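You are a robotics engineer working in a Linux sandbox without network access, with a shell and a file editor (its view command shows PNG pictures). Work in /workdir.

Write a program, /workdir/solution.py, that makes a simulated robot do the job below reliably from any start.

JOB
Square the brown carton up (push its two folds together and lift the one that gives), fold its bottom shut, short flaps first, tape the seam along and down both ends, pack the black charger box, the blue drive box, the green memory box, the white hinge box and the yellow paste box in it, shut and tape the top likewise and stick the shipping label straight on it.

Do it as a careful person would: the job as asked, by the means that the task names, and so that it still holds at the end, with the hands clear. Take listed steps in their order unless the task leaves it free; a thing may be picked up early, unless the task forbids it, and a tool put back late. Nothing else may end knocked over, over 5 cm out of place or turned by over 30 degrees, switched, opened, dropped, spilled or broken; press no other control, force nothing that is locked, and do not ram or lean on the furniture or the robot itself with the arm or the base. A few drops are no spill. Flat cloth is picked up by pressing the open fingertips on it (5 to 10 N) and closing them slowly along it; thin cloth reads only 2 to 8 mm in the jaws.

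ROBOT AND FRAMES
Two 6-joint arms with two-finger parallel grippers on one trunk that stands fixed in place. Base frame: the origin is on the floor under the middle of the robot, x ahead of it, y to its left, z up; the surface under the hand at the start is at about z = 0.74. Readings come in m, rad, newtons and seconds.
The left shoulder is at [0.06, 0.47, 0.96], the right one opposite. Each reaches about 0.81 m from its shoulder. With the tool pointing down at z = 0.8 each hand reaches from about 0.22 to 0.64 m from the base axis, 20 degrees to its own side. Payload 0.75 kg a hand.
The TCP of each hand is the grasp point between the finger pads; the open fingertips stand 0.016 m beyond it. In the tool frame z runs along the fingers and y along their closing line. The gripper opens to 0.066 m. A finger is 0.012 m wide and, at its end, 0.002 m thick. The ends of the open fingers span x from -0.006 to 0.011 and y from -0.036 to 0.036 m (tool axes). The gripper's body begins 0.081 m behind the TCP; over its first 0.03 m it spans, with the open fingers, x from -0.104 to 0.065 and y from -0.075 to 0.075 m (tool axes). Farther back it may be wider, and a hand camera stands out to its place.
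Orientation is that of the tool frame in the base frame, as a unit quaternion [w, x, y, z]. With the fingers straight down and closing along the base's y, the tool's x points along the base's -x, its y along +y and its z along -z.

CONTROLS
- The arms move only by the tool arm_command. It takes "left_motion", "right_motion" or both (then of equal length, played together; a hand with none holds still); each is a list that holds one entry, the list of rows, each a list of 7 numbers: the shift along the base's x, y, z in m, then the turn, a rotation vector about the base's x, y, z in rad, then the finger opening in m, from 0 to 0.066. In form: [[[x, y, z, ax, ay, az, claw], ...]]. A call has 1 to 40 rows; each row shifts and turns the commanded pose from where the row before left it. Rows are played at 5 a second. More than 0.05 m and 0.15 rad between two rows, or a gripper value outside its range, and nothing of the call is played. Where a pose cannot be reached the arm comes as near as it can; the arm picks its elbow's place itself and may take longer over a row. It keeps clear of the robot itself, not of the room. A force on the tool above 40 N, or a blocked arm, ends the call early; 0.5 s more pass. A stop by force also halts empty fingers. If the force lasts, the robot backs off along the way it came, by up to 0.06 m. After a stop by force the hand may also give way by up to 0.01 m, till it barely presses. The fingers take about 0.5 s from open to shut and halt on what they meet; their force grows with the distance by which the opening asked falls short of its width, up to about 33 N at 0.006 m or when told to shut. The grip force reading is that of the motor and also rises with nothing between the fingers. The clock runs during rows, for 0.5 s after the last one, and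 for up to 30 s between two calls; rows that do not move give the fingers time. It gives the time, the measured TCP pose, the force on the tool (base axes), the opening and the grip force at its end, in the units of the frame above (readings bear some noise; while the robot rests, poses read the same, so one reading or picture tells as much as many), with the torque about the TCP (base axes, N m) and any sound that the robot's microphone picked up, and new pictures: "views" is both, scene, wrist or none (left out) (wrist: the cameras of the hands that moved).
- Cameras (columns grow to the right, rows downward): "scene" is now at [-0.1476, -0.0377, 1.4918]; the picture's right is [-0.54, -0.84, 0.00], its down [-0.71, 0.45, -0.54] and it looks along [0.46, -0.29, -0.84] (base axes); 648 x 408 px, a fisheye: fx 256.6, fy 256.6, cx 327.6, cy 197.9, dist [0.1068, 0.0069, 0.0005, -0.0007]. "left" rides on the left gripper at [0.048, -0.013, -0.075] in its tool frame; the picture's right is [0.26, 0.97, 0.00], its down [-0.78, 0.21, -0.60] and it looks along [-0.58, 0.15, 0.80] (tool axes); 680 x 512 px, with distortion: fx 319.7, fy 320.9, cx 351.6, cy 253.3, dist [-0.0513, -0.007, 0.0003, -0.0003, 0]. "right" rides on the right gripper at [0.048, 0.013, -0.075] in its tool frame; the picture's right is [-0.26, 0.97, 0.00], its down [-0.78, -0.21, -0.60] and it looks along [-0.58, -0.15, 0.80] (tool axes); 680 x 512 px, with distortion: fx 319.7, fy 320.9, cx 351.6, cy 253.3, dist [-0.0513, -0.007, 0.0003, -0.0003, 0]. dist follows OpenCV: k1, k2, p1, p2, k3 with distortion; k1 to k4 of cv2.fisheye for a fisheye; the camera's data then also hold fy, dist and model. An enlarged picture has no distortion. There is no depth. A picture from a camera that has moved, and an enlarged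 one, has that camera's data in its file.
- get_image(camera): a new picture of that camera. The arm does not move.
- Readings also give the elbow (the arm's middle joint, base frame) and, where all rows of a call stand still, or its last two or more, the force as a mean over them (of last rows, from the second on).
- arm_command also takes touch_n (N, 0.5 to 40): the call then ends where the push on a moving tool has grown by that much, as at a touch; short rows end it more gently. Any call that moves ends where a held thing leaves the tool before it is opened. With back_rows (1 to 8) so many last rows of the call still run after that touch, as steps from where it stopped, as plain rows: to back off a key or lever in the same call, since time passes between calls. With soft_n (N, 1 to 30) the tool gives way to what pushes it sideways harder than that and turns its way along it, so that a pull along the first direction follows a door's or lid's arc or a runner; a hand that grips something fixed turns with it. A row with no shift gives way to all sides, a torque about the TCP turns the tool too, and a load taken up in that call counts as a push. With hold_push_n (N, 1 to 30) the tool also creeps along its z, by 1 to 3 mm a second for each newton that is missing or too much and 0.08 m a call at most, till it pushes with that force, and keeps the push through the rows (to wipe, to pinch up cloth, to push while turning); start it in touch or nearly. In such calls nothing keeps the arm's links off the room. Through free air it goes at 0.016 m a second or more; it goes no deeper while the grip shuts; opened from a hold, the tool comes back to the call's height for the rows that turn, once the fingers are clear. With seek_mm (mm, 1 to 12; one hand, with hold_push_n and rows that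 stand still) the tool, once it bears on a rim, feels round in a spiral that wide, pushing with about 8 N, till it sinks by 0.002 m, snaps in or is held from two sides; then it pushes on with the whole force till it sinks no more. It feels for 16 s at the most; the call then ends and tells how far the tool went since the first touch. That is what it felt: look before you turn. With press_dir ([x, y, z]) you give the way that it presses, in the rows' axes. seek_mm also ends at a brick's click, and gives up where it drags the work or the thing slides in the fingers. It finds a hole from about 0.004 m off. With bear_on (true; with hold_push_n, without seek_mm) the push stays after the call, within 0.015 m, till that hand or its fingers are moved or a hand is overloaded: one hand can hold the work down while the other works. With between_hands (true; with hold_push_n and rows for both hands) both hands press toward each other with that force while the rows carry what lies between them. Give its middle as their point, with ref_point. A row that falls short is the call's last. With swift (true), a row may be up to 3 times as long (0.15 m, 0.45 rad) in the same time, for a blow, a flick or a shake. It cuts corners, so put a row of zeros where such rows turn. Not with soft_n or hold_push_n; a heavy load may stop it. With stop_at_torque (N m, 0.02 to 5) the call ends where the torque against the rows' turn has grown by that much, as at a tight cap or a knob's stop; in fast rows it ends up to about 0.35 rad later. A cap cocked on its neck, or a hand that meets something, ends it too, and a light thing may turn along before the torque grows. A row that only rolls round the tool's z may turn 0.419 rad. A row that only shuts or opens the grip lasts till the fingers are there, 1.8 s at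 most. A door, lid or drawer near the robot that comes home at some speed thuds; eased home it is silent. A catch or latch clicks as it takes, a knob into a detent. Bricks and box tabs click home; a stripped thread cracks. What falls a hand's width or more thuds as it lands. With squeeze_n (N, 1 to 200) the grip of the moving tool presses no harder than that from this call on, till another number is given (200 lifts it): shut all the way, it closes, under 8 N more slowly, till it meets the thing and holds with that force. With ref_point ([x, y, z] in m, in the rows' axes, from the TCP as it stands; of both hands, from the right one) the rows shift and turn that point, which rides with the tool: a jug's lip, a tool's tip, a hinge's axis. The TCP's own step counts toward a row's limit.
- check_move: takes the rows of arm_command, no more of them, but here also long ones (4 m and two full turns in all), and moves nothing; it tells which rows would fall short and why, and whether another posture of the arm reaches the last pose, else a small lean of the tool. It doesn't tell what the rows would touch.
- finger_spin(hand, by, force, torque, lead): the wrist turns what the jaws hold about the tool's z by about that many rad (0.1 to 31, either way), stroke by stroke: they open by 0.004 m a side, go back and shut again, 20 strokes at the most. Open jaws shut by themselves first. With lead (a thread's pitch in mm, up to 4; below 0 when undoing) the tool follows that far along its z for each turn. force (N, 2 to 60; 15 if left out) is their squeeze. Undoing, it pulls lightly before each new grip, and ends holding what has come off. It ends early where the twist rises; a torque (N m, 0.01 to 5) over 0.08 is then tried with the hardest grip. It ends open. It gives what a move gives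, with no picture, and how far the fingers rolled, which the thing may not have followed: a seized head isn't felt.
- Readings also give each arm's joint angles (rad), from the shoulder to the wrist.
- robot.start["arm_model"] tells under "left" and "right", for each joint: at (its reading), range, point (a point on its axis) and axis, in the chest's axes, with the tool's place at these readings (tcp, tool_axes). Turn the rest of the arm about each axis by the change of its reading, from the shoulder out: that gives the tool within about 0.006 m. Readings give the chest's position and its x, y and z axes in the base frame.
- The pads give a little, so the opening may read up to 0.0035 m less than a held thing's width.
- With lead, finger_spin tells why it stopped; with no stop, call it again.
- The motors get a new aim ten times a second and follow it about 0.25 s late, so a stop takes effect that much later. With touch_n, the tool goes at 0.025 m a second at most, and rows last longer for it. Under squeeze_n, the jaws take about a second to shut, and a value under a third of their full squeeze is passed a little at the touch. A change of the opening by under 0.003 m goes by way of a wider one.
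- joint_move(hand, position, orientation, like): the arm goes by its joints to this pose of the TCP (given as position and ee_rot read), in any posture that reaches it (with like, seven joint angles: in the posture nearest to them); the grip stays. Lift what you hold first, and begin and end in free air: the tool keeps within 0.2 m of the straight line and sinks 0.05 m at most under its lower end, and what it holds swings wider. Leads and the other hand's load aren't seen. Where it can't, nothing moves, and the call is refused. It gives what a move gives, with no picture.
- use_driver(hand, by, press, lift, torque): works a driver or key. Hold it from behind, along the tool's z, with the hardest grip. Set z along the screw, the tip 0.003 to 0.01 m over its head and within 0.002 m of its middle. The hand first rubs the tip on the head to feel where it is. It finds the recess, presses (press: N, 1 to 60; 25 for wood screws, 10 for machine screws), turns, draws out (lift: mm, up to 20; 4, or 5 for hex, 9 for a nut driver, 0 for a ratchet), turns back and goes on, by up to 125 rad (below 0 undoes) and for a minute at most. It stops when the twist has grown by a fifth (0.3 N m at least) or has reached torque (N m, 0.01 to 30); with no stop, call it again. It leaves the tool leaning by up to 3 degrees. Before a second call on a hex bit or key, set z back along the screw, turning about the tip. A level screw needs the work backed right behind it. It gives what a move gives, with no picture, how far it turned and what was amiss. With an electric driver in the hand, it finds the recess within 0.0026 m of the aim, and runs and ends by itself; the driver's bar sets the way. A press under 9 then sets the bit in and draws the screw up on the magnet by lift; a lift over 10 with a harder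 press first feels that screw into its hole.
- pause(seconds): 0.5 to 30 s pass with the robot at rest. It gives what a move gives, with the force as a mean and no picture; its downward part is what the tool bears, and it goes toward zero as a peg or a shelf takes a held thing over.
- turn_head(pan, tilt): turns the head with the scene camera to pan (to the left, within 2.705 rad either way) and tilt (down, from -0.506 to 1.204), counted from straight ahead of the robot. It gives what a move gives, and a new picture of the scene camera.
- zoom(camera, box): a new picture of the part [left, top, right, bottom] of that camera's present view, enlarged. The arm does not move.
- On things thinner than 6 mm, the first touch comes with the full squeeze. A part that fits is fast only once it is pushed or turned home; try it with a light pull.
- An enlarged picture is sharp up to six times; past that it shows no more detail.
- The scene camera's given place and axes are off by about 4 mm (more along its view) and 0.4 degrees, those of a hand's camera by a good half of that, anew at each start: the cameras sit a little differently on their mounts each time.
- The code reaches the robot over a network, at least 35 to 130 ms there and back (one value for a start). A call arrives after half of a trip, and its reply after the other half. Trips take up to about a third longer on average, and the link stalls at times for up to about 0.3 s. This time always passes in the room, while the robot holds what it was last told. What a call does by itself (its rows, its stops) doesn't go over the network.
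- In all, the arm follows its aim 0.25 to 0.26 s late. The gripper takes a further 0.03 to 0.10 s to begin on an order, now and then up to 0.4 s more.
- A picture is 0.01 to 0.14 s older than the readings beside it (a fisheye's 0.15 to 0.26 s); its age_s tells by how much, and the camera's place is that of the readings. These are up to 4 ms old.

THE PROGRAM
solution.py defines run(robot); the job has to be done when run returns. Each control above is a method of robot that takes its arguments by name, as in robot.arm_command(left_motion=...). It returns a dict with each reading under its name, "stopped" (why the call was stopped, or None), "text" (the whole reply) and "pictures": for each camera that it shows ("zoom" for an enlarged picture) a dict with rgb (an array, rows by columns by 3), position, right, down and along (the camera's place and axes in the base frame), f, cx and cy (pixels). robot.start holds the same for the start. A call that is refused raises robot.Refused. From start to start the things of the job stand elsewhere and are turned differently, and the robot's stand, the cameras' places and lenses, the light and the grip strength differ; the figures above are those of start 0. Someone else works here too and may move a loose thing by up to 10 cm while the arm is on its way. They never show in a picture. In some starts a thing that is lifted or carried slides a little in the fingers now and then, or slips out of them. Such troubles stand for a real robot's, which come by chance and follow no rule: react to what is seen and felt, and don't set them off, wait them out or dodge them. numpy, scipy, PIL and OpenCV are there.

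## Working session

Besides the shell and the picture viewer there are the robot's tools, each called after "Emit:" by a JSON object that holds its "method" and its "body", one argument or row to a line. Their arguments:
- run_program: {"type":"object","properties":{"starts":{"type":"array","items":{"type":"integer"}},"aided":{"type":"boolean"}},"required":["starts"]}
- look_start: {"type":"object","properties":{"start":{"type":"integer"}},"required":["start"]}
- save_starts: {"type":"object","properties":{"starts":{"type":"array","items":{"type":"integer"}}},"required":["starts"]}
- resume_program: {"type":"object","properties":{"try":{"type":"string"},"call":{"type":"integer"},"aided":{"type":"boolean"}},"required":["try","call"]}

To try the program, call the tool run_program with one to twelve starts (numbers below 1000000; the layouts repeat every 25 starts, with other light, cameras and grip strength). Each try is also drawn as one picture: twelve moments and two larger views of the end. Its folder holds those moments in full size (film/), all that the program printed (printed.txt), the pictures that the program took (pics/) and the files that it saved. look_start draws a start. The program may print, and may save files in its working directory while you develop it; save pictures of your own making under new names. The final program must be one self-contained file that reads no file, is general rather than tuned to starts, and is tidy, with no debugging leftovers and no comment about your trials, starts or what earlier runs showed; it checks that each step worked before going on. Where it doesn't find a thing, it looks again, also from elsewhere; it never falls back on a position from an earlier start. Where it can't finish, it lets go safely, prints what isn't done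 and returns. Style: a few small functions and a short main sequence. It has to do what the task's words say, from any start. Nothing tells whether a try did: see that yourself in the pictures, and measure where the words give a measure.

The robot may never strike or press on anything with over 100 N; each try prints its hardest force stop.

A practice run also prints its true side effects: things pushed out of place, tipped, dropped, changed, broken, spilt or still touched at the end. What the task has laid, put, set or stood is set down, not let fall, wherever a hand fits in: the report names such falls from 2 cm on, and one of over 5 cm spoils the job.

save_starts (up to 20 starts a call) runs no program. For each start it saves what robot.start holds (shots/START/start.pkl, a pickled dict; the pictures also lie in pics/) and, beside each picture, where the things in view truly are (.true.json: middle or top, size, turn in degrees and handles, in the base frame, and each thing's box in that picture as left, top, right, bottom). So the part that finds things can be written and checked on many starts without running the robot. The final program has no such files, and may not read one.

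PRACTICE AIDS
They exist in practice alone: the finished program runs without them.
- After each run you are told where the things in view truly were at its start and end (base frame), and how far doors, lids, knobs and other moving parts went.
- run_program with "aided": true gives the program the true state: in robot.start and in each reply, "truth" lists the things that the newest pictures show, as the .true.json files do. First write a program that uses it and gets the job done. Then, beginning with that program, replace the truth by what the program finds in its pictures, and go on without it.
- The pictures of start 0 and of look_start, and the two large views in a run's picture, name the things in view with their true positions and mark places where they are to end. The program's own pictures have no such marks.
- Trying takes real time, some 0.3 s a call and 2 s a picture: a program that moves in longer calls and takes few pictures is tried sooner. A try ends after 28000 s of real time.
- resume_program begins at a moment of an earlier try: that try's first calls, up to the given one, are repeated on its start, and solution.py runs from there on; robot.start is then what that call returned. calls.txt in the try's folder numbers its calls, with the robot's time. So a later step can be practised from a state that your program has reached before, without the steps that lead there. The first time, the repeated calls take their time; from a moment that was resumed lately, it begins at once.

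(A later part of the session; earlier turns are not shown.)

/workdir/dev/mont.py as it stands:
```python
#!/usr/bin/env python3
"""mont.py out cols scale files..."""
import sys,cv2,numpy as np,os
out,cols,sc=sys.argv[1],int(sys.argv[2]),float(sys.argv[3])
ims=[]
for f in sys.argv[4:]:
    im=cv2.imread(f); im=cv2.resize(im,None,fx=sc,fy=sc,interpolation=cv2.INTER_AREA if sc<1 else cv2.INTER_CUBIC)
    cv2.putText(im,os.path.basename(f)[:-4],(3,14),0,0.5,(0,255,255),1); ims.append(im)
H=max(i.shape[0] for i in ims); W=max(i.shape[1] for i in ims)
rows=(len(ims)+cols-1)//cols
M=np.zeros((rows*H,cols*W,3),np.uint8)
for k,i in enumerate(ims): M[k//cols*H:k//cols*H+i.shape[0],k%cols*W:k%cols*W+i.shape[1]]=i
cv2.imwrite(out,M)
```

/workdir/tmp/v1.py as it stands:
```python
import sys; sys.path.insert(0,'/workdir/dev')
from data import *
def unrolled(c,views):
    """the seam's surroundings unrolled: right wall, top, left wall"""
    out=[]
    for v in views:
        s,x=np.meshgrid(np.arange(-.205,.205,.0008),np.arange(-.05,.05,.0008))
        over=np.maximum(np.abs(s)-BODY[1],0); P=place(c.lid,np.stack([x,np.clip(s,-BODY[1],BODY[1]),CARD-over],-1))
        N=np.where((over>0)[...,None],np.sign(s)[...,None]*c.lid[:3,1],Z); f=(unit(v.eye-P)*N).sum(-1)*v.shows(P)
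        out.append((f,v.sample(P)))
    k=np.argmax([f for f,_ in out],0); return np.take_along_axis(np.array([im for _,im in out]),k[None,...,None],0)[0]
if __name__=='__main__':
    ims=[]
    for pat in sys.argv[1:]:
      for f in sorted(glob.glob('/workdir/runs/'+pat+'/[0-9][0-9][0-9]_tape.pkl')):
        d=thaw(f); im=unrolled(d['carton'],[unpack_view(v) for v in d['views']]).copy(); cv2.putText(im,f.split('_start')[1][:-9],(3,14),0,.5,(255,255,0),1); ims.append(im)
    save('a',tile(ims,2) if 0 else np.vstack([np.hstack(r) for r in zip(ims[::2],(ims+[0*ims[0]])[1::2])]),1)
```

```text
truly, at the start (base frame, m): black charger box middle [0.332, 0.167, 0.758], turned -125.0 degrees; brown carton inside top [0.371, -0.047, 0.833], turned -91.0 degrees; blue drive box middle [0.374, 0.294, 0.751], turned 168.0 degrees; green memory box middle [0.626, -0.061, 0.749], turned -1.0 degrees; white hinge box middle [0.578, 0.128, 0.754], turned 140.0 degrees; yellow paste box middle [0.629, -0.213, 0.751], turned 76.0 degrees; shipping label middle [0.587, 0.263, 0.815], turned -87.0 degrees; brown carton left bottom flap middle [0.324, -0.016, 0.749], turned to 0.0 degrees (shut 90.0, open 0.0); brown carton front bottom flap middle [0.319, -0.046, 0.742], turned to 0.0 degrees (shut 90.0, open 0.0); brown carton left wall middle [0.416, -0.018, 0.749], turned to 2.0 degrees (shut 90.0, open 0.0); brown carton back bottom flap middle [0.315, -0.226, 0.752], turned to 0.0 degrees (shut 90.0, open 0.0); brown carton back wall middle [0.411, -0.228, 0.752], turned to 178.0 degrees (shut 90.0, open 0.0); grey pack shell middle [0.368, 0.69, 0.746], turned -90.0 degrees; brown carton left top flap middle [0.508, -0.02, 0.749], turned to 0.0 degrees (shut 90.0, open 0.0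); brown carton front top flap middle [0.512, -0.051, 0.742], turned to 0.0 degrees (shut 90.0, open 0.0); brown carton back top flap middle [0.507, -0.23, 0.752], turned to 0.0 degrees (shut 90.0, open 0.0)
truly, at the end (base frame, m): brown carton middle [0.478, -0.142, 0.792], turned -59.0 degrees; shipping label middle [0.366, -0.201, 0.845], turned -149.0 degrees; lithium cell middle [0.395, 0.477, 0.755], turned -90.0 degrees; lithium cell middle [0.433, 0.477, 0.755], turned -90.0 degrees; brown carton right top flap middle [0.438, -0.255, 0.839], turned to 90.0 degrees (shut 90.0, open 0.0); lithium cell middle [0.395, 0.393, 0.755], turned 90.0 degrees; lithium cell middle [0.471, 0.477, 0.755], turned 90.0 degrees; lithium cell middle [0.433, 0.393, 0.755], turned -90.0 degrees; brown carton back top flap middle [0.36, -0.213, 0.843], turned to 89.8 degrees (shut 90.0, open 0.0); red tape gun middle [0.491, -0.429, 0.769], turned -7.0 degrees; lithium cell middle [0.471, 0.393, 0.755], turned -90.0 degrees; brown carton right wall middle [0.461, -0.294, 0.792], turned to 89.4 degrees (shut 90.0, open 0.0); lithium cell middle [0.509, 0.477, 0.755], turned 90.0 degrees; cell cradle middle [0.47, 0.435, 0.744], turned -90.0 degrees; lithium cell middle [0.509, 0.393, 0.755], turned -90.0 degrees; brown carton back wall middle [0.32, -0.237, 0.792], turned to 90.6 degrees (shut 90.0, open 0.0)
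truly, parts that move: brown carton left bottom flap turns from 90 (shut) to 0 (open) degrees: 0 at the start, 0 to 149.7 on the way, 89.7 at the end; brown carton front bottom flap turns from 90 (shut) to 0 (open) degrees: 0 at the start, -1.4 to 90.3 on the way, 90 at the end; brown carton left wall turns from 90 (shut) to 0 (open) degrees: 2 at the start, 2 to 135 on the way, 89.4 at the end; brown carton back bottom flap turns from 90 (shut) to 0 (open) degrees: 0 at the start, -1.4 to 90.4 on the way, 90 at the end; brown carton back wall turns from 90 (shut) to 0 (open) degrees: 178 at the start, 45 to 178 on the way, 90.6 at the end; brown carton left top flap turns from 90 (shut) to 0 (open) degrees: 0 at the start, 0 to 142.5 on the way, 90 at the end; brown carton front top flap turns from 90 (shut) to 0 (open) degrees: 0 at the start, -2.8 to 90.3 on the way, 90.2 at the end; brown carton back top flap turns from 90 (shut) to 0 (open) degrees: 0 at the start, -1 to 90.3 on the way, 89.8 at the end
END

start 122: the program ran to its end; ended at 1309 s after 609 calls; force stops 0; side effects: none; picture: runs/078_start122/film.png
truly, at the start (base frame, m): black charger box middle [0.332, 0.162, 0.758], turned -84.0 degrees; brown carton inside top [0.426, -0.026, 0.833], turned -98.0 degrees; blue drive box middle [0.448, 0.227, 0.751], turned 79.0 degrees; green memory box middle [0.675, -0.128, 0.749], turned -160.0 degrees; white hinge box middle [0.717, 0.21, 0.754], turned -158.0 degrees; yellow paste box middle [0.645, -0.31, 0.751], turned -57.0 degrees; shipping label middle [0.564, 0.204, 0.815], turned -92.0 degrees; brown carton back bottom flap middle [0.348, -0.196, 0.752], turned to 0.0 degrees (shut 90.0, open 0.0); brown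 carton left bottom flap middle [0.383, 0.011, 0.749], turned to 0.0 degrees (shut 90.0, open 0.0); brown carton back wall middle [0.443, -0.21, 0.752], turned to 178.0 degrees (shut 90.0, open 0.0); brown carton front bottom flap middle [0.374, -0.018, 0.742], turned to 0.0 degrees (shut 90.0, open 0.0); brown carton left wall middle [0.474, -0.003, 0.749], turned to 2.0 degrees (shut 90.0, open 0.0); brown carton back top flap middle [0.539, -0.224, 0.752], turned to 0.0 degrees (shut 90.0, open 0.0); label feeder middle [0.587, 0.203, 0.777], turned -92.0 degrees; brown carton front top flap middle [0.565, -0.047, 0.742], turned to 0.0 degrees (shut 90.0, open 0.0); brown carton left top flap middle [0.566, -0.016, 0.749], turned to 0.0 degrees (shut 90.0, open 0.0)
truly, at the end (base frame, m): brown carton middle [0.48, -0.179, 0.792], turned -61.0 degrees; shipping label middle [0.366, -0.235, 0.845], turned -150.0 degrees; brown carton right top flap middle [0.436, -0.291, 0.839], turned to 90.0 degrees (shut 90.0, open 0.0); lithium cell middle [0.396, 0.477, 0.755], turned -90.0 degrees; brown carton back top flap middle [0.36, -0.247, 0.843], turned to 90.0 degrees (shut 90.0, open 0.0); lithium cell middle [0.434, 0.477, 0.755], turned -90.0 degrees; brown carton right wall middle [0.459, -0.33, 0.792], turned to 89.3 degrees (shut 90.0, open 0.0); lithium cell middle [0.396, 0.393, 0.755], turned 90.0 degrees; lithium cell middle [0.472, 0.477, 0.755], turned 90.0 degrees; lithium cell middle [0.434, 0.393, 0.755], turned -90.0 degrees; brown carton back wall middle [0.32, -0.269, 0.792], turned to 90.7 degrees (shut 90.0, open 0.0); lithium cell middle [0.472, 0.393, 0.755], turned -90.0 degrees; lithium cell middle [0.51, 0.477, 0.755], turned 90.0 degrees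; cell cradle middle [0.47, 0.435, 0.744], turned -90.0 degrees; red tape gun middle [0.538, -0.459, 0.769], turned 18.0 degrees; lithium cell middle [0.51, 0.393, 0.755], turned -90.0 degrees
truly, parts that move: brown carton back bottom flap turns from 90 (shut) to 0 (open) degrees: 0 at the start, 0 to 90.3 on the way, 90 at the end; brown carton left bottom flap turns from 90 (shut) to 0 (open) degrees: 0 at the start, 0 to 150.6 on the way, 89.7 at the end; brown carton back wall turns from 90 (shut) to 0 (open) degrees: 178 at the start, 45 to 178 on the way, 90.7 at the end; brown carton front bottom flap turns from 90 (shut) to 0 (open) degrees: 0 at the start, 0 to 90.3 on the way, 90 at the end; brown carton left wall turns from 90 (shut) to 0 (open) degrees: 2 at the start, 2 to 90.5 on the way, 89.3 at the end; brown carton back top flap turns from 90 (shut) to 0 (open) degrees: 0 at the start, 0 to 90.3 on the way, 90 at the end; brown carton front top flap turns from 90 (shut) to 0 (open) degrees: 0 at the start, -1.3 to 90.3 on the way, 90.2 at the end; brown carton left top flap turns from 90 (shut) to 0 (open) degrees: 0 at the start, 0 to 142.5 on the way, 90 at the end
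Trying again, as the blue drive box is no longer where it was.
END

start 124: the program ran to its end; ended at 1366 s after 627 calls; force stops 0; side effects: none; picture: runs/078_start124/film.png
truly, at the start (base frame, m): black charger box middle [0.219, 0.078, 0.758], turned -90.0 degrees; brown carton inside top [0.353, -0.135, 0.833], turned -118.0 degrees; blue drive box middle [0.332, 0.068, 0.751], turned 93.0 degrees; green memory box middle [0.586, -0.044, 0.749], turned 9.0 degrees; white hinge box middle [0.573, -0.243, 0.754], turned 159.0 degrees; yellow paste box middle [0.59, -0.431, 0.751], turned 84.0 degrees; shipping label middle [0.425, 0.066, 0.815], turned -95.0 degrees; brown carton back wall middle [0.309, -0.315, 0.752], turned to 178.0 degrees (shut 90.0, open 0.0); brown carton back bottom flap middle [0.224, -0.271, 0.752], turned to 0.0 degrees (shut 90.0, open 0.0); label feeder middle [0.448, 0.064, 0.777], turned -95.0 degrees; brown carton back top flap middle [0.394, -0.36, 0.752], turned to 0.0 degrees (shut 90.0, open 0.0); brown carton left bottom flap middle [0.325, -0.087, 0.749], turned to 0.0 degrees (shut 90.0, open 0.0); lithium cell middle [0.295, 0.193, 0.755], turned 90.0 degrees; lithium cell middle [0.333, 0.193, 0.755], turned -90.0 degrees; lithium cell middle [0.371, 0.193, 0.755], turned -90.0 degrees; brown carton front bottom flap middle [0.307, -0.111, 0.742], turned to 0.0 degrees (shut 90.0, open 0.0)
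truly, at the end (base frame, m): brown carton middle [0.486, -0.168, 0.792], turned -59.0 degrees; shipping label middle [0.375, -0.23, 0.845], turned -149.0 degrees; brown carton right top flap middle [0.446, -0.281, 0.839], turned to 90.0 degrees (shut 90.0, open 0.0); red tape gun middle [0.391, -0.627, 0.769], turned 10.0 degrees; brown carton back top flap middle [0.368, -0.24, 0.843], turned to 90.0 degrees (shut 90.0, open 0.0); grey pack shell middle [0.268, 0.49, 0.746], turned -90.0 degrees; brown carton right wall middle [0.47, -0.321, 0.792], turned to 89.3 degrees (shut 90.0, open 0.0); brown carton back wall middle [0.329, -0.263, 0.792], turned to 90.7 degrees (shut 90.0, open 0.0); brown carton front top flap middle [0.447, -0.191, 0.843], turned to 90.2 degrees (shut 90.0, open 0.0); lithium cell middle [0.333, 0.277, 0.755], turned -90.0 degrees; lithium cell middle [0.371, 0.277, 0.755], turned 90.0 degrees; lithium cell middle [0.295, 0.277, 0.755], turned -90.0 degrees; lithium cell middle [0.409, 0.277, 0.755], turned 90.0 degrees; lithium cell middle [0.447, 0.277, 0.755], turned -90.0 degrees; brown carton left top flap middle [0.369, -0.15, 0.839], turned to 90.0 degrees (shut 90.0, open 0.0)
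truly, parts that move: brown carton back wall turns from 90 (shut) to 0 (open) degrees: 178 at the start, 45 to 178 on the way, 90.7 at the end; brown carton back bottom flap turns from 90 (shut) to 0 (open) degrees: 0 at the start, -1.1 to 90.4 on the way, 90 at the end; brown carton back top flap turns from 90 (shut) to 0 (open) degrees: 0 at the start, -0.6 to 90.3 on the way, 90 at the end; brown carton left bottom flap turns from 90 (shut) to 0 (open) degrees: 0 at the start, 0 to 147.5 on the way, 89.7 at the end; brown carton front bottom flap turns from 90 (shut) to 0 (open) degrees: 0 at the start, -0.5 to 90.4 on the way, 90 at the end; brown carton left wall turns from 90 (shut) to 0 (open) degrees: 2 at the start, 2 to 135 on the way, 89.3 at the end; brown carton left top flap turns from 90 (shut) to 0 (open) degrees: 0 at the start, 0 to 142.4 on the way, 90 at the end; brown carton front top flap turns from 90 (shut) to 0 (open) degrees: 0 at the start, -1.4 to 90.3 on the way, 90.2 at the end
Trying again, as the yellow paste box is no longer where it was.
Trying again, as the arms have no room to work.
END

start 105: the program ran to its end; ended at 1209 s after 588 calls; force stops 0; side effects: none; picture: runs/078_start105/film.png
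truly, at the start (base frame, m): brown carton middle [0.339, -0.131, 0.742], turned -66.0 degrees; black charger box middle [0.44, 0.222, 0.758], turned 34.0 degrees; brown carton inside top [0.299, -0.149, 0.833], turned -66.0 degrees; blue drive box middle [0.448, 0.085, 0.751], turned -2.0 degrees; green memory box middle [0.571, 0.033, 0.749], turned 18.0 degrees; white hinge box middle [0.628, -0.17, 0.754], turned 55.0 degrees; yellow paste box middle [0.643, -0.293, 0.751], turned 83.0 degrees; shipping label middle [0.576, 0.187, 0.815], turned -63.0 degrees; brown carton left wall middle [0.327, -0.103, 0.749], turned to 2.0 degrees (shut 90.0, open 0.0); brown carton left bottom flap middle [0.243, -0.141, 0.749], turned to 0.0 degrees (shut 90.0, open 0.0); brown carton front bottom flap middle [0.252, -0.17, 0.742], turned to 0.0 degrees (shut 90.0, open 0.0); brown carton left top flap middle [0.411, -0.065, 0.749], turned to 0.0 degrees (shut 90.0, open 0.0); brown carton front top flap middle [0.427, -0.091, 0.742], turned to 0.0 degrees (shut 90.0, open 0.0); brown carton back wall middle [0.414, -0.294, 0.752], turned to 178.0 degrees (shut 90.0, open 0.0); brown carton back bottom flap middle [0.326, -0.334, 0.752], turned to 0.0 degrees (shut 90.0, open 0.0); brown carton back top flap middle [0.501, -0.255, 0.752], turned to 0.0 degrees (shut 90.0, open 0.0)
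truly, at the end (base frame, m): brown carton middle [0.48, -0.168, 0.792], turned -60.0 degrees; shipping label middle [0.369, -0.223, 0.845], turned -149.0 degrees; brown carton right top flap middle [0.439, -0.281, 0.839], turned to 90.0 degrees (shut 90.0, open 0.0); lithium cell middle [0.346, 0.427, 0.755], turned -90.0 degrees; lithium cell middle [0.384, 0.427, 0.755], turned -90.0 degrees; red tape gun middle [0.455, -0.47, 0.769], turned 17.0 degrees; lithium cell middle [0.422, 0.427, 0.755], turned 90.0 degrees; brown carton back top flap middle [0.362, -0.239, 0.843], turned to 90.1 degrees (shut 90.0, open 0.0); lithium cell middle [0.46, 0.427, 0.755], turned 90.0 degrees; brown carton right wall middle [0.463, -0.32, 0.792], turned to 89.3 degrees (shut 90.0, open 0.0); lithium cell middle [0.346, 0.343, 0.755], turned 90.0 degrees; lithium cell middle [0.384, 0.343, 0.755], turned -90.0 degrees; cell cradle middle [0.42, 0.385, 0.744], turned -90.0 degrees; grey pack shell middle [0.318, 0.64, 0.746], turned -90.0 degrees; lithium cell middle [0.498, 0.427, 0.755], turned -90.0 degrees; lithium cell middle [0.422, 0.343, 0.755], turned -90.0 degrees
truly, parts that move: brown carton left wall turns from 90 (shut) to 0 (open) degrees: 2 at the start, 2 to 135 on the way, 89.3 at the end; brown carton left bottom flap turns from 90 (shut) to 0 (open) degrees: 0 at the start, 0 to 149.1 on the way, 89.7 at the end; brown carton front bottom flap turns from 90 (shut) to 0 (open) degrees: 0 at the start, -0.3 to 90.3 on the way, 90 at the end; brown carton left top flap turns from 90 (shut) to 0 (open) degrees: 0 at the start, 0 to 142.5 on the way, 90 at the end; brown carton front top flap turns from 90 (shut) to 0 (open) degrees: 0 at the start, -1.7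 to 90.3 on the way, 90.2 at the end; brown carton back wall turns from 90 (shut) to 0 (open) degrees: 178 at the start, 45 to 178 on the way, 90.7 at the end; brown carton back bottom flap turns from 90 (shut) to 0 (open) degrees: 0 at the start, -0.4 to 90.3 on the way, 90 at the end; brown carton back top flap turns from 90 (shut) to 0 (open) degrees: 0 at the start, 0 to 90.3 on the way, 90.1 at the end
Trying again, as the yellow paste box is not between the fingers.
END

start 114: the program ran to its end; ended at 1195 s after 568 calls; force stops 0; side effects: none; picture: runs/078_start114/film.png
truly, at the start (base frame, m): brown carton middle [0.34, -0.037, 0.742], turned -83.0 degrees; black charger box middle [0.239, 0.226, 0.758], turned -118.0 degrees; brown carton inside top [0.295, -0.043, 0.833], turned -83.0 degrees; blue drive box middle [0.342, 0.178, 0.751], turned 110.0 degrees; green memory box middle [0.642, 0.194, 0.749], turned -142.0 degrees; white hinge box middle [0.581, 0.049, 0.754], turned -47.0 degrees; yellow paste box middle [0.583, -0.236, 0.751], turned 111.0 degrees; shipping label middle [0.447, 0.189, 0.815], turned -99.0 degrees; brown carton back wall middle [0.363, -0.215, 0.752], turned to 178.0 degrees (shut 90.0, open 0.0); brown carton left wall middle [0.336, -0.007, 0.749], turned to 2.0 degrees (shut 90.0, open 0.0); brown carton front bottom flap middle [0.244, -0.049, 0.742], turned to 0.0 degrees (shut 90.0, open 0.0); brown carton back bottom flap middle [0.267, -0.228, 0.752], turned to 0.0 degrees (shut 90.0, open 0.0); label feeder middle [0.469, 0.186, 0.777], turned -99.0 degrees; brown carton left bottom flap middle [0.244, -0.019, 0.749], turned to 0.0 degrees (shut 90.0, open 0.0); brown carton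 front top flap middle [0.435, -0.024, 0.742], turned to 0.0 degrees (shut 90.0, open 0.0); brown carton back top flap middle [0.458, -0.203, 0.752], turned to 0.0 degrees (shut 90.0, open 0.0)
truly, at the end (base frame, m): brown carton middle [0.469, -0.129, 0.792], turned -46.0 degrees; shipping label middle [0.378, -0.213, 0.845], turned -136.0 degrees; lithium cell middle [0.334, 0.477, 0.755], turned -90.0 degrees; lithium cell middle [0.372, 0.477, 0.755], turned 90.0 degrees; lithium cell middle [0.296, 0.477, 0.755], turned -90.0 degrees; lithium cell middle [0.41, 0.477, 0.755], turned 90.0 degrees; lithium cell middle [0.334, 0.393, 0.755], turned -90.0 degrees; lithium cell middle [0.448, 0.477, 0.755], turned -90.0 degrees; lithium cell middle [0.372, 0.393, 0.755], turned -90.0 degrees; lithium cell middle [0.296, 0.393, 0.755], turned 90.0 degrees; cell cradle middle [0.37, 0.435, 0.744], turned -90.0 degrees; lithium cell middle [0.41, 0.393, 0.755], turned -90.0 degrees; red tape gun middle [0.448, -0.409, 0.769], turned 23.0 degrees; brown carton back top flap middle [0.37, -0.226, 0.843], turned to 90.1 degrees (shut 90.0, open 0.0); brown carton right top flap middle [0.455, -0.249, 0.839], turned to 90.0 degrees (shut 90.0, open 0.0); brown carton back wall middle [0.337, -0.258, 0.792], turned to 90.6 degrees (shut 90.0, open 0.0)
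truly, parts that move: brown carton back wall turns from 90 (shut) to 0 (open) degrees: 178 at the start, 45 to 178 on the way, 90.6 at the end; brown carton left wall turns from 90 (shut) to 0 (open) degrees: 2 at the start, 2 to 135 on the way, 89.4 at the end; brown carton front bottom flap turns from 90 (shut) to 0 (open) degrees: 0 at the start, 0 to 90.4 on the way, 90 at the end; brown carton back bottom flap turns from 90 (shut) to 0 (open) degrees: 0 at the start, 0 to 90.4 on the way, 90 at the end; brown carton left bottom flap turns from 90 (shut) to 0 (open) degrees: 0 at the start, 0 to 147.8 on the way, 89.7 at the end; brown carton front top flap turns from 90 (shut) to 0 (open) degrees: 0 at the start, -1.4 to 90.3 on the way, 90.2 at the end; brown carton back top flap turns from 90 (shut) to 0 (open) degrees: 0 at the start, 0 to 90.3 on the way, 90.1 at the end; brown carton left top flap turns from 90 (shut) to 0 (open) degrees: 0 at the start, 0 to 142.5 on the way, 90 at the end
Trying again, as the yellow paste box is not between the fingers.
END

start 106: the program ran to its end; ended at 1149 s after 558 calls; force stops 0; side effects: none; picture: runs/078_start106/film.png
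truly, at the start (base frame, m): brown carton middle [0.444, -0.054, 0.742], turned -94.0 degrees; black charger box middle [0.33, 0.221, 0.758], turned 158.0 degrees; brown carton inside top [0.399, -0.052, 0.833], turned -94.0 degrees; blue drive box middle [0.436, 0.256, 0.751], turned -96.0 degrees; green memory box middle [0.722, 0.248, 0.749], turned 143.0 degrees; white hinge box middle [0.666, -0.077, 0.754], turned 17.0 degrees; yellow paste box middle [0.637, -0.257, 0.751], turned 105.0 degrees; shipping label middle [0.545, 0.228, 0.815], turned -82.0 degrees; brown carton back bottom flap middle [0.336, -0.228, 0.752], turned to 0.0 degrees (shut 90.0, open 0.0); brown carton back wall middle [0.432, -0.234, 0.752], turned to 178.0 degrees (shut 90.0, open 0.0); brown carton front bottom flap middle [0.347, -0.049, 0.742], turned to 0.0 degrees (shut 90.0, open 0.0); brown carton back top flap middle [0.529, -0.24, 0.752], turned to 0.0 degrees (shut 90.0, open 0.0); brown carton left bottom flap middle [0.353, -0.019, 0.749], turned to 0.0 degrees (shut 90.0, open 0.0); brown carton left wall middle [0.445, -0.024, 0.749], turned to 2.0 degrees (shut 90.0, open 0.0); brown carton front top flap middle [0.54, -0.06, 0.742], turned to 0.0 degrees (shut 90.0, open 0.0); brown carton left top flap middle [0.538, -0.03, 0.749], turned to 0.0 degrees (shut 90.0, open 0.0)
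truly, at the end (base frame, m): brown carton middle [0.482, -0.174, 0.792], turned -60.0 degrees; shipping label middle [0.374, -0.236, 0.845], turned -150.0 degrees; brown carton right top flap middle [0.441, -0.287, 0.839], turned to 90.0 degrees (shut 90.0, open 0.0); lithium cell middle [0.395, 0.477, 0.755], turned -90.0 degrees; brown carton back top flap middle [0.363, -0.244, 0.843], turned to 90.1 degrees (shut 90.0, open 0.0); lithium cell middle [0.433, 0.477, 0.755], turned -90.0 degrees; lithium cell middle [0.395, 0.393, 0.755], turned 90.0 degrees; red tape gun middle [0.473, -0.467, 0.769], turned 16.0 degrees; lithium cell middle [0.471, 0.477, 0.755], turned 90.0 degrees; brown carton right wall middle [0.464, -0.326, 0.792], turned to 89.3 degrees (shut 90.0, open 0.0); lithium cell middle [0.433, 0.393, 0.755], turned -90.0 degrees; brown carton back wall middle [0.324, -0.267, 0.792], turned to 90.7 degrees (shut 90.0, open 0.0); lithium cell middle [0.471, 0.393, 0.755], turned -90.0 degrees; lithium cell middle [0.509, 0.477, 0.755], turned 90.0 degrees; cell cradle middle [0.47, 0.435, 0.744], turned -90.0 degrees; lithium cell middle [0.509, 0.393, 0.755], turned -90.0 degrees
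truly, parts that move: brown carton back bottom flap turns from 90 (shut) to 0 (open) degrees: 0 at the start, -0.5 to 90.3 on the way, 90 at the end; brown carton back wall turns from 90 (shut) to 0 (open) degrees: 178 at the start, 45 to 178 on the way, 90.7 at the end; brown carton front bottom flap turns from 90 (shut) to 0 (open) degrees: 0 at the start, 0 to 90.3 on the way, 90 at the end; brown carton back top flap turns from 90 (shut) to 0 (open) degrees: 0 at the start, -0.4 to 90.3 on the way, 90.1 at the end; brown carton left bottom flap turns from 90 (shut) to 0 (open) degrees: 0 at the start, 0 to 147.4 on the way, 89.7 at the end; brown carton left wall turns from 90 (shut) to 0 (open) degrees: 2 at the start, 2 to 135 on the way, 89.3 at the end; brown carton front top flap turns from 90 (shut) to 0 (open) degrees: 0 at the start, -1.3 to 90.3 on the way, 90.2 at the end; brown carton left top flap turns from 90 (shut) to 0 (open) degrees: 0 at the start, 0 to 142.4 on the way, 90 at the end
END

start 123: the program ran to its end; ended at 1329 s after 667 calls; force stops 0; side effects: none; picture: runs/078_start123/film.png
truly, at the start (base frame, m): brown carton middle [0.364, -0.16, 0.742], turned -95.0 degrees; black charger box middle [0.238, 0.144, 0.758], turned -127.0 degrees; brown carton inside top [0.32, -0.156, 0.833], turned -95.0 degrees; blue drive box middle [0.342, 0.096, 0.751], turned 79.0 degrees; green memory box middle [0.603, 0.118, 0.749], turned 49.0 degrees; white hinge box middle [0.567, -0.109, 0.754], turned 73.0 degrees; yellow paste box middle [0.584, -0.25, 0.751], turned -76.0 degrees; shipping label middle [0.438, 0.084, 0.815], turned -86.0 degrees; brown carton left wall middle [0.367, -0.13, 0.749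], turned to 2.0 degrees (shut 90.0, open 0.0); brown carton back wall middle [0.348, -0.339, 0.752], turned to 178.0 degrees (shut 90.0, open 0.0); brown carton front bottom flap middle [0.268, -0.152, 0.742], turned to 0.0 degrees (shut 90.0, open 0.0); brown carton left bottom flap middle [0.275, -0.122, 0.749], turned to 0.0 degrees (shut 90.0, open 0.0); brown carton front top flap middle [0.46, -0.168, 0.742], turned to 0.0 degrees (shut 90.0, open 0.0); brown carton left top flap middle [0.459, -0.138, 0.749], turned to 0.0 degrees (shut 90.0, open 0.0); brown carton back bottom flap middle [0.252, -0.331, 0.752], turned to 0.0 degrees (shut 90.0, open 0.0); brown carton back top flap middle [0.444, -0.348, 0.752], turned to 0.0 degrees (shut 90.0, open 0.0)
truly, at the end (base frame, m): brown carton middle [0.486, -0.169, 0.792], turned -59.0 degrees; shipping label middle [0.376, -0.227, 0.845], turned -148.0 degrees; brown carton right top flap middle [0.446, -0.282, 0.839], turned to 90.0 degrees (shut 90.0, open 0.0); red tape gun middle [0.441, -0.531, 0.769], turned 5.0 degrees; brown carton back top flap middle [0.369, -0.241, 0.843], turned to 89.9 degrees (shut 90.0, open 0.0); lithium cell middle [0.333, 0.377, 0.755], turned -90.0 degrees; lithium cell middle [0.371, 0.377, 0.755], turned 90.0 degrees; lithium cell middle [0.295, 0.377, 0.755], turned -90.0 degrees; lithium cell middle [0.409, 0.377, 0.755], turned 90.0 degrees; grey pack shell middle [0.268, 0.59, 0.746], turned -90.0 degrees; brown carton right wall middle [0.47, -0.322, 0.792], turned to 89.3 degrees (shut 90.0, open 0.0); lithium cell middle [0.447, 0.377, 0.755], turned -90.0 degrees; brown carton back wall middle [0.329, -0.264, 0.792], turned to 90.7 degrees (shut 90.0, open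 0.0); cell cradle middle [0.37, 0.335, 0.744], turned -90.0 degrees; lithium cell middle [0.333, 0.293, 0.755], turned -90.0 degrees; lithium cell middle [0.371, 0.293, 0.755], turned -90.0 degrees
truly, parts that move: brown carton left wall turns from 90 (shut) to 0 (open) degrees: 2 at the start, 2 to 135 on the way, 89.3 at the end; brown carton back wall turns from 90 (shut) to 0 (open) degrees: 178 at the start, 45 to 178 on the way, 90.7 at the end; brown carton front bottom flap turns from 90 (shut) to 0 (open) degrees: 0 at the start, 0 to 90.3 on the way, 90 at the end; brown carton left bottom flap turns from 90 (shut) to 0 (open) degrees: 0 at the start, 0 to 150.7 on the way, 89.7 at the end; brown carton front top flap turns from 90 (shut) to 0 (open) degrees: 0 at the start, -2.2 to 90.3 on the way, 90.2 at the end; brown carton left top flap turns from 90 (shut) to 0 (open) degrees: 0 at the start, 0 to 142.5 on the way, 90 at the end; brown carton back bottom flap turns from 90 (shut) to 0 (open) degrees: 0 at the start, 0 to 90.3 on the way, 90 at the end; brown carton back top flap turns from 90 (shut) to 0 (open) degrees: 0 at the start, 0 to 90.3 on the way, 89.9 at the end
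Trying again, as a short flap still stands.
Trying again, as a move was cut short (stopped in row 5 (right hand): the held thing left the tool; the commanded pose is now the measured one).
END

start 113: the program ran to its end; ended at 1120 s after 532 calls; force stops 0; side effects: none; picture: runs/078_start113/film.png
truly, at the start (base frame, m): brown carton middle [0.367, -0.1, 0.742], turned -86.0 degrees; black charger box middle [0.324, 0.099, 0.758], turned -174.0 degrees; brown carton inside top [0.323, -0.103, 0.833], turned -86.0 degrees; blue drive box middle [0.353, 0.224, 0.751], turned 161.0 degrees; green memory box middle [0.582, -0.012, 0.749], turned -44.0 degrees; white hinge box middle [0.589, -0.164, 0.754], turned -108.0 degrees; yellow paste box middle [0.598, -0.297, 0.751], turned -15.0 degrees; shipping label middle [0.485, 0.196, 0.815], turned -100.0 degrees; brown carton back top flap middle [0.475, -0.273, 0.752], turned to 0.0 degrees (shut 90.0, open 0.0); brown carton back wall middle [0.379, -0.28, 0.752], turned to 178.0 degrees (shut 90.0, open 0.0); red tape gun middle [0.434, -0.481, 0.769], turned 7.0 degrees; label feeder middle [0.508, 0.192, 0.777], turned -100.0 degrees; brown carton left wall middle [0.365, -0.07, 0.749], turned to 2.0 degrees (shut 90.0, open 0.0); brown carton back bottom flap middle [0.283, -0.286, 0.752], turned to 0.0 degrees (shut 90.0, open 0.0); brown carton left bottom flap middle [0.273, -0.076, 0.749], turned to 0.0 degrees (shut 90.0, open 0.0); brown carton left top flap middle [0.457, -0.064, 0.749], turned to 0.0 degrees (shut 90.0, open 0.0)
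truly, at the end (base frame, m): brown carton middle [0.488, -0.178, 0.792], turned -61.0 degrees; shipping label middle [0.375, -0.237, 0.845], turned -151.0 degrees; brown carton right top flap middle [0.446, -0.29, 0.839], turned to 90.0 degrees (shut 90.0, open 0.0); lithium cell middle [0.346, 0.427, 0.755], turned -90.0 degrees; red tape gun middle [0.442, -0.494, 0.769], turned 12.0 degrees; brown carton back top flap middle [0.369, -0.247, 0.843], turned to 90.0 degrees (shut 90.0, open 0.0); lithium cell middle [0.384, 0.427, 0.755], turned -90.0 degrees; lithium cell middle [0.422, 0.427, 0.755], turned 90.0 degrees; brown carton right wall middle [0.469, -0.33, 0.792], turned to 89.3 degrees (shut 90.0, open 0.0); lithium cell middle [0.46, 0.427, 0.755], turned 90.0 degrees; lithium cell middle [0.346, 0.343, 0.755], turned 90.0 degrees; lithium cell middle [0.384, 0.343, 0.755], turned -90.0 degrees; brown carton back wall middle [0.329, -0.27, 0.792], turned to 90.7 degrees (shut 90.0, open 0.0); cell cradle middle [0.42, 0.385, 0.744], turned -90.0 degrees; grey pack shell middle [0.318, 0.64, 0.746], turned -90.0 degrees; lithium cell middle [0.498, 0.427, 0.755], turned -90.0 degrees
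truly, parts that move: brown carton back top flap turns from 90 (shut) to 0 (open) degrees: 0 at the start, 0 to 90.3 on the way, 90 at the end; brown carton back wall turns from 90 (shut) to 0 (open) degrees: 178 at the start, 45 to 178 on the way, 90.7 at the end; brown carton left wall turns from 90 (shut) to 0 (open) degrees: 2 at the start, 2 to 135 on the way, 89.3 at the end; brown carton back bottom flap turns from 90 (shut) to 0 (open) degrees: 0 at the start, -0.3 to 90.4 on the way, 90 at the end; brown carton left bottom flap turns from 90 (shut) to 0 (open) degrees: 0 at the start, 0 to 148 on the way, 89.7 at the end; brown carton left top flap turns from 90 (shut) to 0 (open) degrees: 0 at the start, 0 to 147.7 on the way, 90.2 at the end; brown carton front bottom flap turns from 90 (shut) to 0 (open) degrees: 0 at the start, -0.1 to 90.4 on the way, 90 at the end; brown carton front top flap turns from 90 (shut) to 0 (open) degrees: 0 at the start, -2.5 to 90.3 on the way, 90.2 at the end
END

start 101: the program ran to its end; ended at 1157 s after 558 calls; force stops 0; side effects: none; picture: runs/078_start101/film.png
truly, at the start (base frame, m): black charger box middle [0.295, -0.01, 0.758], turned -87.0 degrees; brown carton inside top [0.365, -0.275, 0.833], turned -90.0 degrees; blue drive box middle [0.393, -0.063, 0.751], turned -180.0 degrees; green memory box middle [0.623, -0.124, 0.749], turned 20.0 degrees; white hinge box middle [0.637, -0.216, 0.754], turned -154.0 degrees; yellow paste box middle [0.665, -0.328, 0.751], turned 94.0 degrees; shipping label middle [0.508, 0.0, 0.815], turned -90.0 degrees; grey pack shell middle [0.318, 0.44, 0.746], turned -90.0 degrees; brown carton back wall middle [0.41, -0.455,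 0.752], turned to 178.0 degrees (shut 90.0, open 0.0); brown carton back bottom flap middle [0.314, -0.455, 0.752], turned to 0.0 degrees (shut 90.0, open 0.0); brown carton back top flap middle [0.506, -0.455, 0.752], turned to 0.0 degrees (shut 90.0, open 0.0); brown carton left wall middle [0.41, -0.245, 0.749], turned to 2.0 degrees (shut 90.0, open 0.0); brown carton front bottom flap middle [0.314, -0.275, 0.742], turned to 0.0 degrees (shut 90.0, open 0.0); brown carton front top flap middle [0.506, -0.275, 0.742], turned to 0.0 degrees (shut 90.0, open 0.0); brown carton left bottom flap middle [0.318, -0.245, 0.749], turned to 0.0 degrees (shut 90.0, open 0.0); brown carton left top flap middle [0.502, -0.245, 0.749], turned to 0.0 degrees (shut 90.0, open 0.0)
truly, at the end (base frame, m): brown carton middle [0.486, -0.167, 0.792], turned -59.0 degrees; shipping label middle [0.378, -0.23, 0.845], turned -149.0 degrees; brown carton right top flap middle [0.446, -0.28, 0.839], turned to 90.0 degrees (shut 90.0, open 0.0); grey pack shell middle [0.318, 0.44, 0.746], turned -90.0 degrees; brown carton back top flap middle [0.368, -0.239, 0.843], turned to 90.1 degrees (shut 90.0, open 0.0); brown carton right wall middle [0.47, -0.319, 0.792], turned to 89.3 degrees (shut 90.0, open 0.0); brown carton back wall middle [0.329, -0.262, 0.792], turned to 90.7 degrees (shut 90.0, open 0.0); red tape gun middle [0.407, -0.723, 0.769], turned -1.0 degrees; brown carton front top flap middle [0.447, -0.19, 0.843], turned to 90.2 degrees (shut 90.0, open 0.0)
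truly, parts that move: brown carton back wall turns from 90 (shut) to 0 (open) degrees: 178 at the start, 45 to 178 on the way, 90.7 at the end; brown carton back bottom flap turns from 90 (shut) to 0 (open) degrees: 0 at the start, 0 to 90.3 on the way, 90 at the end; brown carton back top flap turns from 90 (shut) to 0 (open) degrees: 0 at the start, 0 to 90.3 on the way, 90.1 at the end; brown carton left wall turns from 90 (shut) to 0 (open) degrees: 2 at the start, 2 to 90.2 on the way, 89.3 at the end; brown carton front bottom flap turns from 90 (shut) to 0 (open) degrees: 0 at the start, 0 to 90.3 on the way, 90 at the end; brown carton front top flap turns from 90 (shut) to 0 (open) degrees: 0 at the start, -1.1 to 90.3 on the way, 90.2 at the end; brown carton left bottom flap turns from 90 (shut) to 0 (open) degrees: 0 at the start, 0 to 148.9 on the way, 89.7 at the end; brown carton left top flap turns from 90 (shut) to 0 (open) degrees: 0 at the start, 0 to 142.5 on the way, 90 at the end
Trying again, as the blue drive box is no longer where it was.
END
```

```bash
cd /workdir; rm -rf tmp/src_078; cp -r src tmp/src_078; python3 dev/mont.py tmp/b.png 6 0.42 $(for d in runs/078_*; do ls $d/s*_stowed.png | tail -1; done); python3 dev/mont.py tmp/c.png 6 0.45 runs/078_*/s*_step19.png; python3 tmp/v1.py '078*' | tail -3; for d in runs/078_*; do echo $d $(ls $d/s*_stowed.png | wc -l); done | tr '\n' ' '
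```

```text
runs/078_start101 5 runs/078_start105 5 runs/078_start106 5 runs/078_start113 5 runs/078_start114 5 runs/078_start122 5 runs/078_start123 5 runs/078_start124 5 runs/078_start125 5 runs/078_start133 5 runs/078_start137 5 runs/078_start145 5 
```

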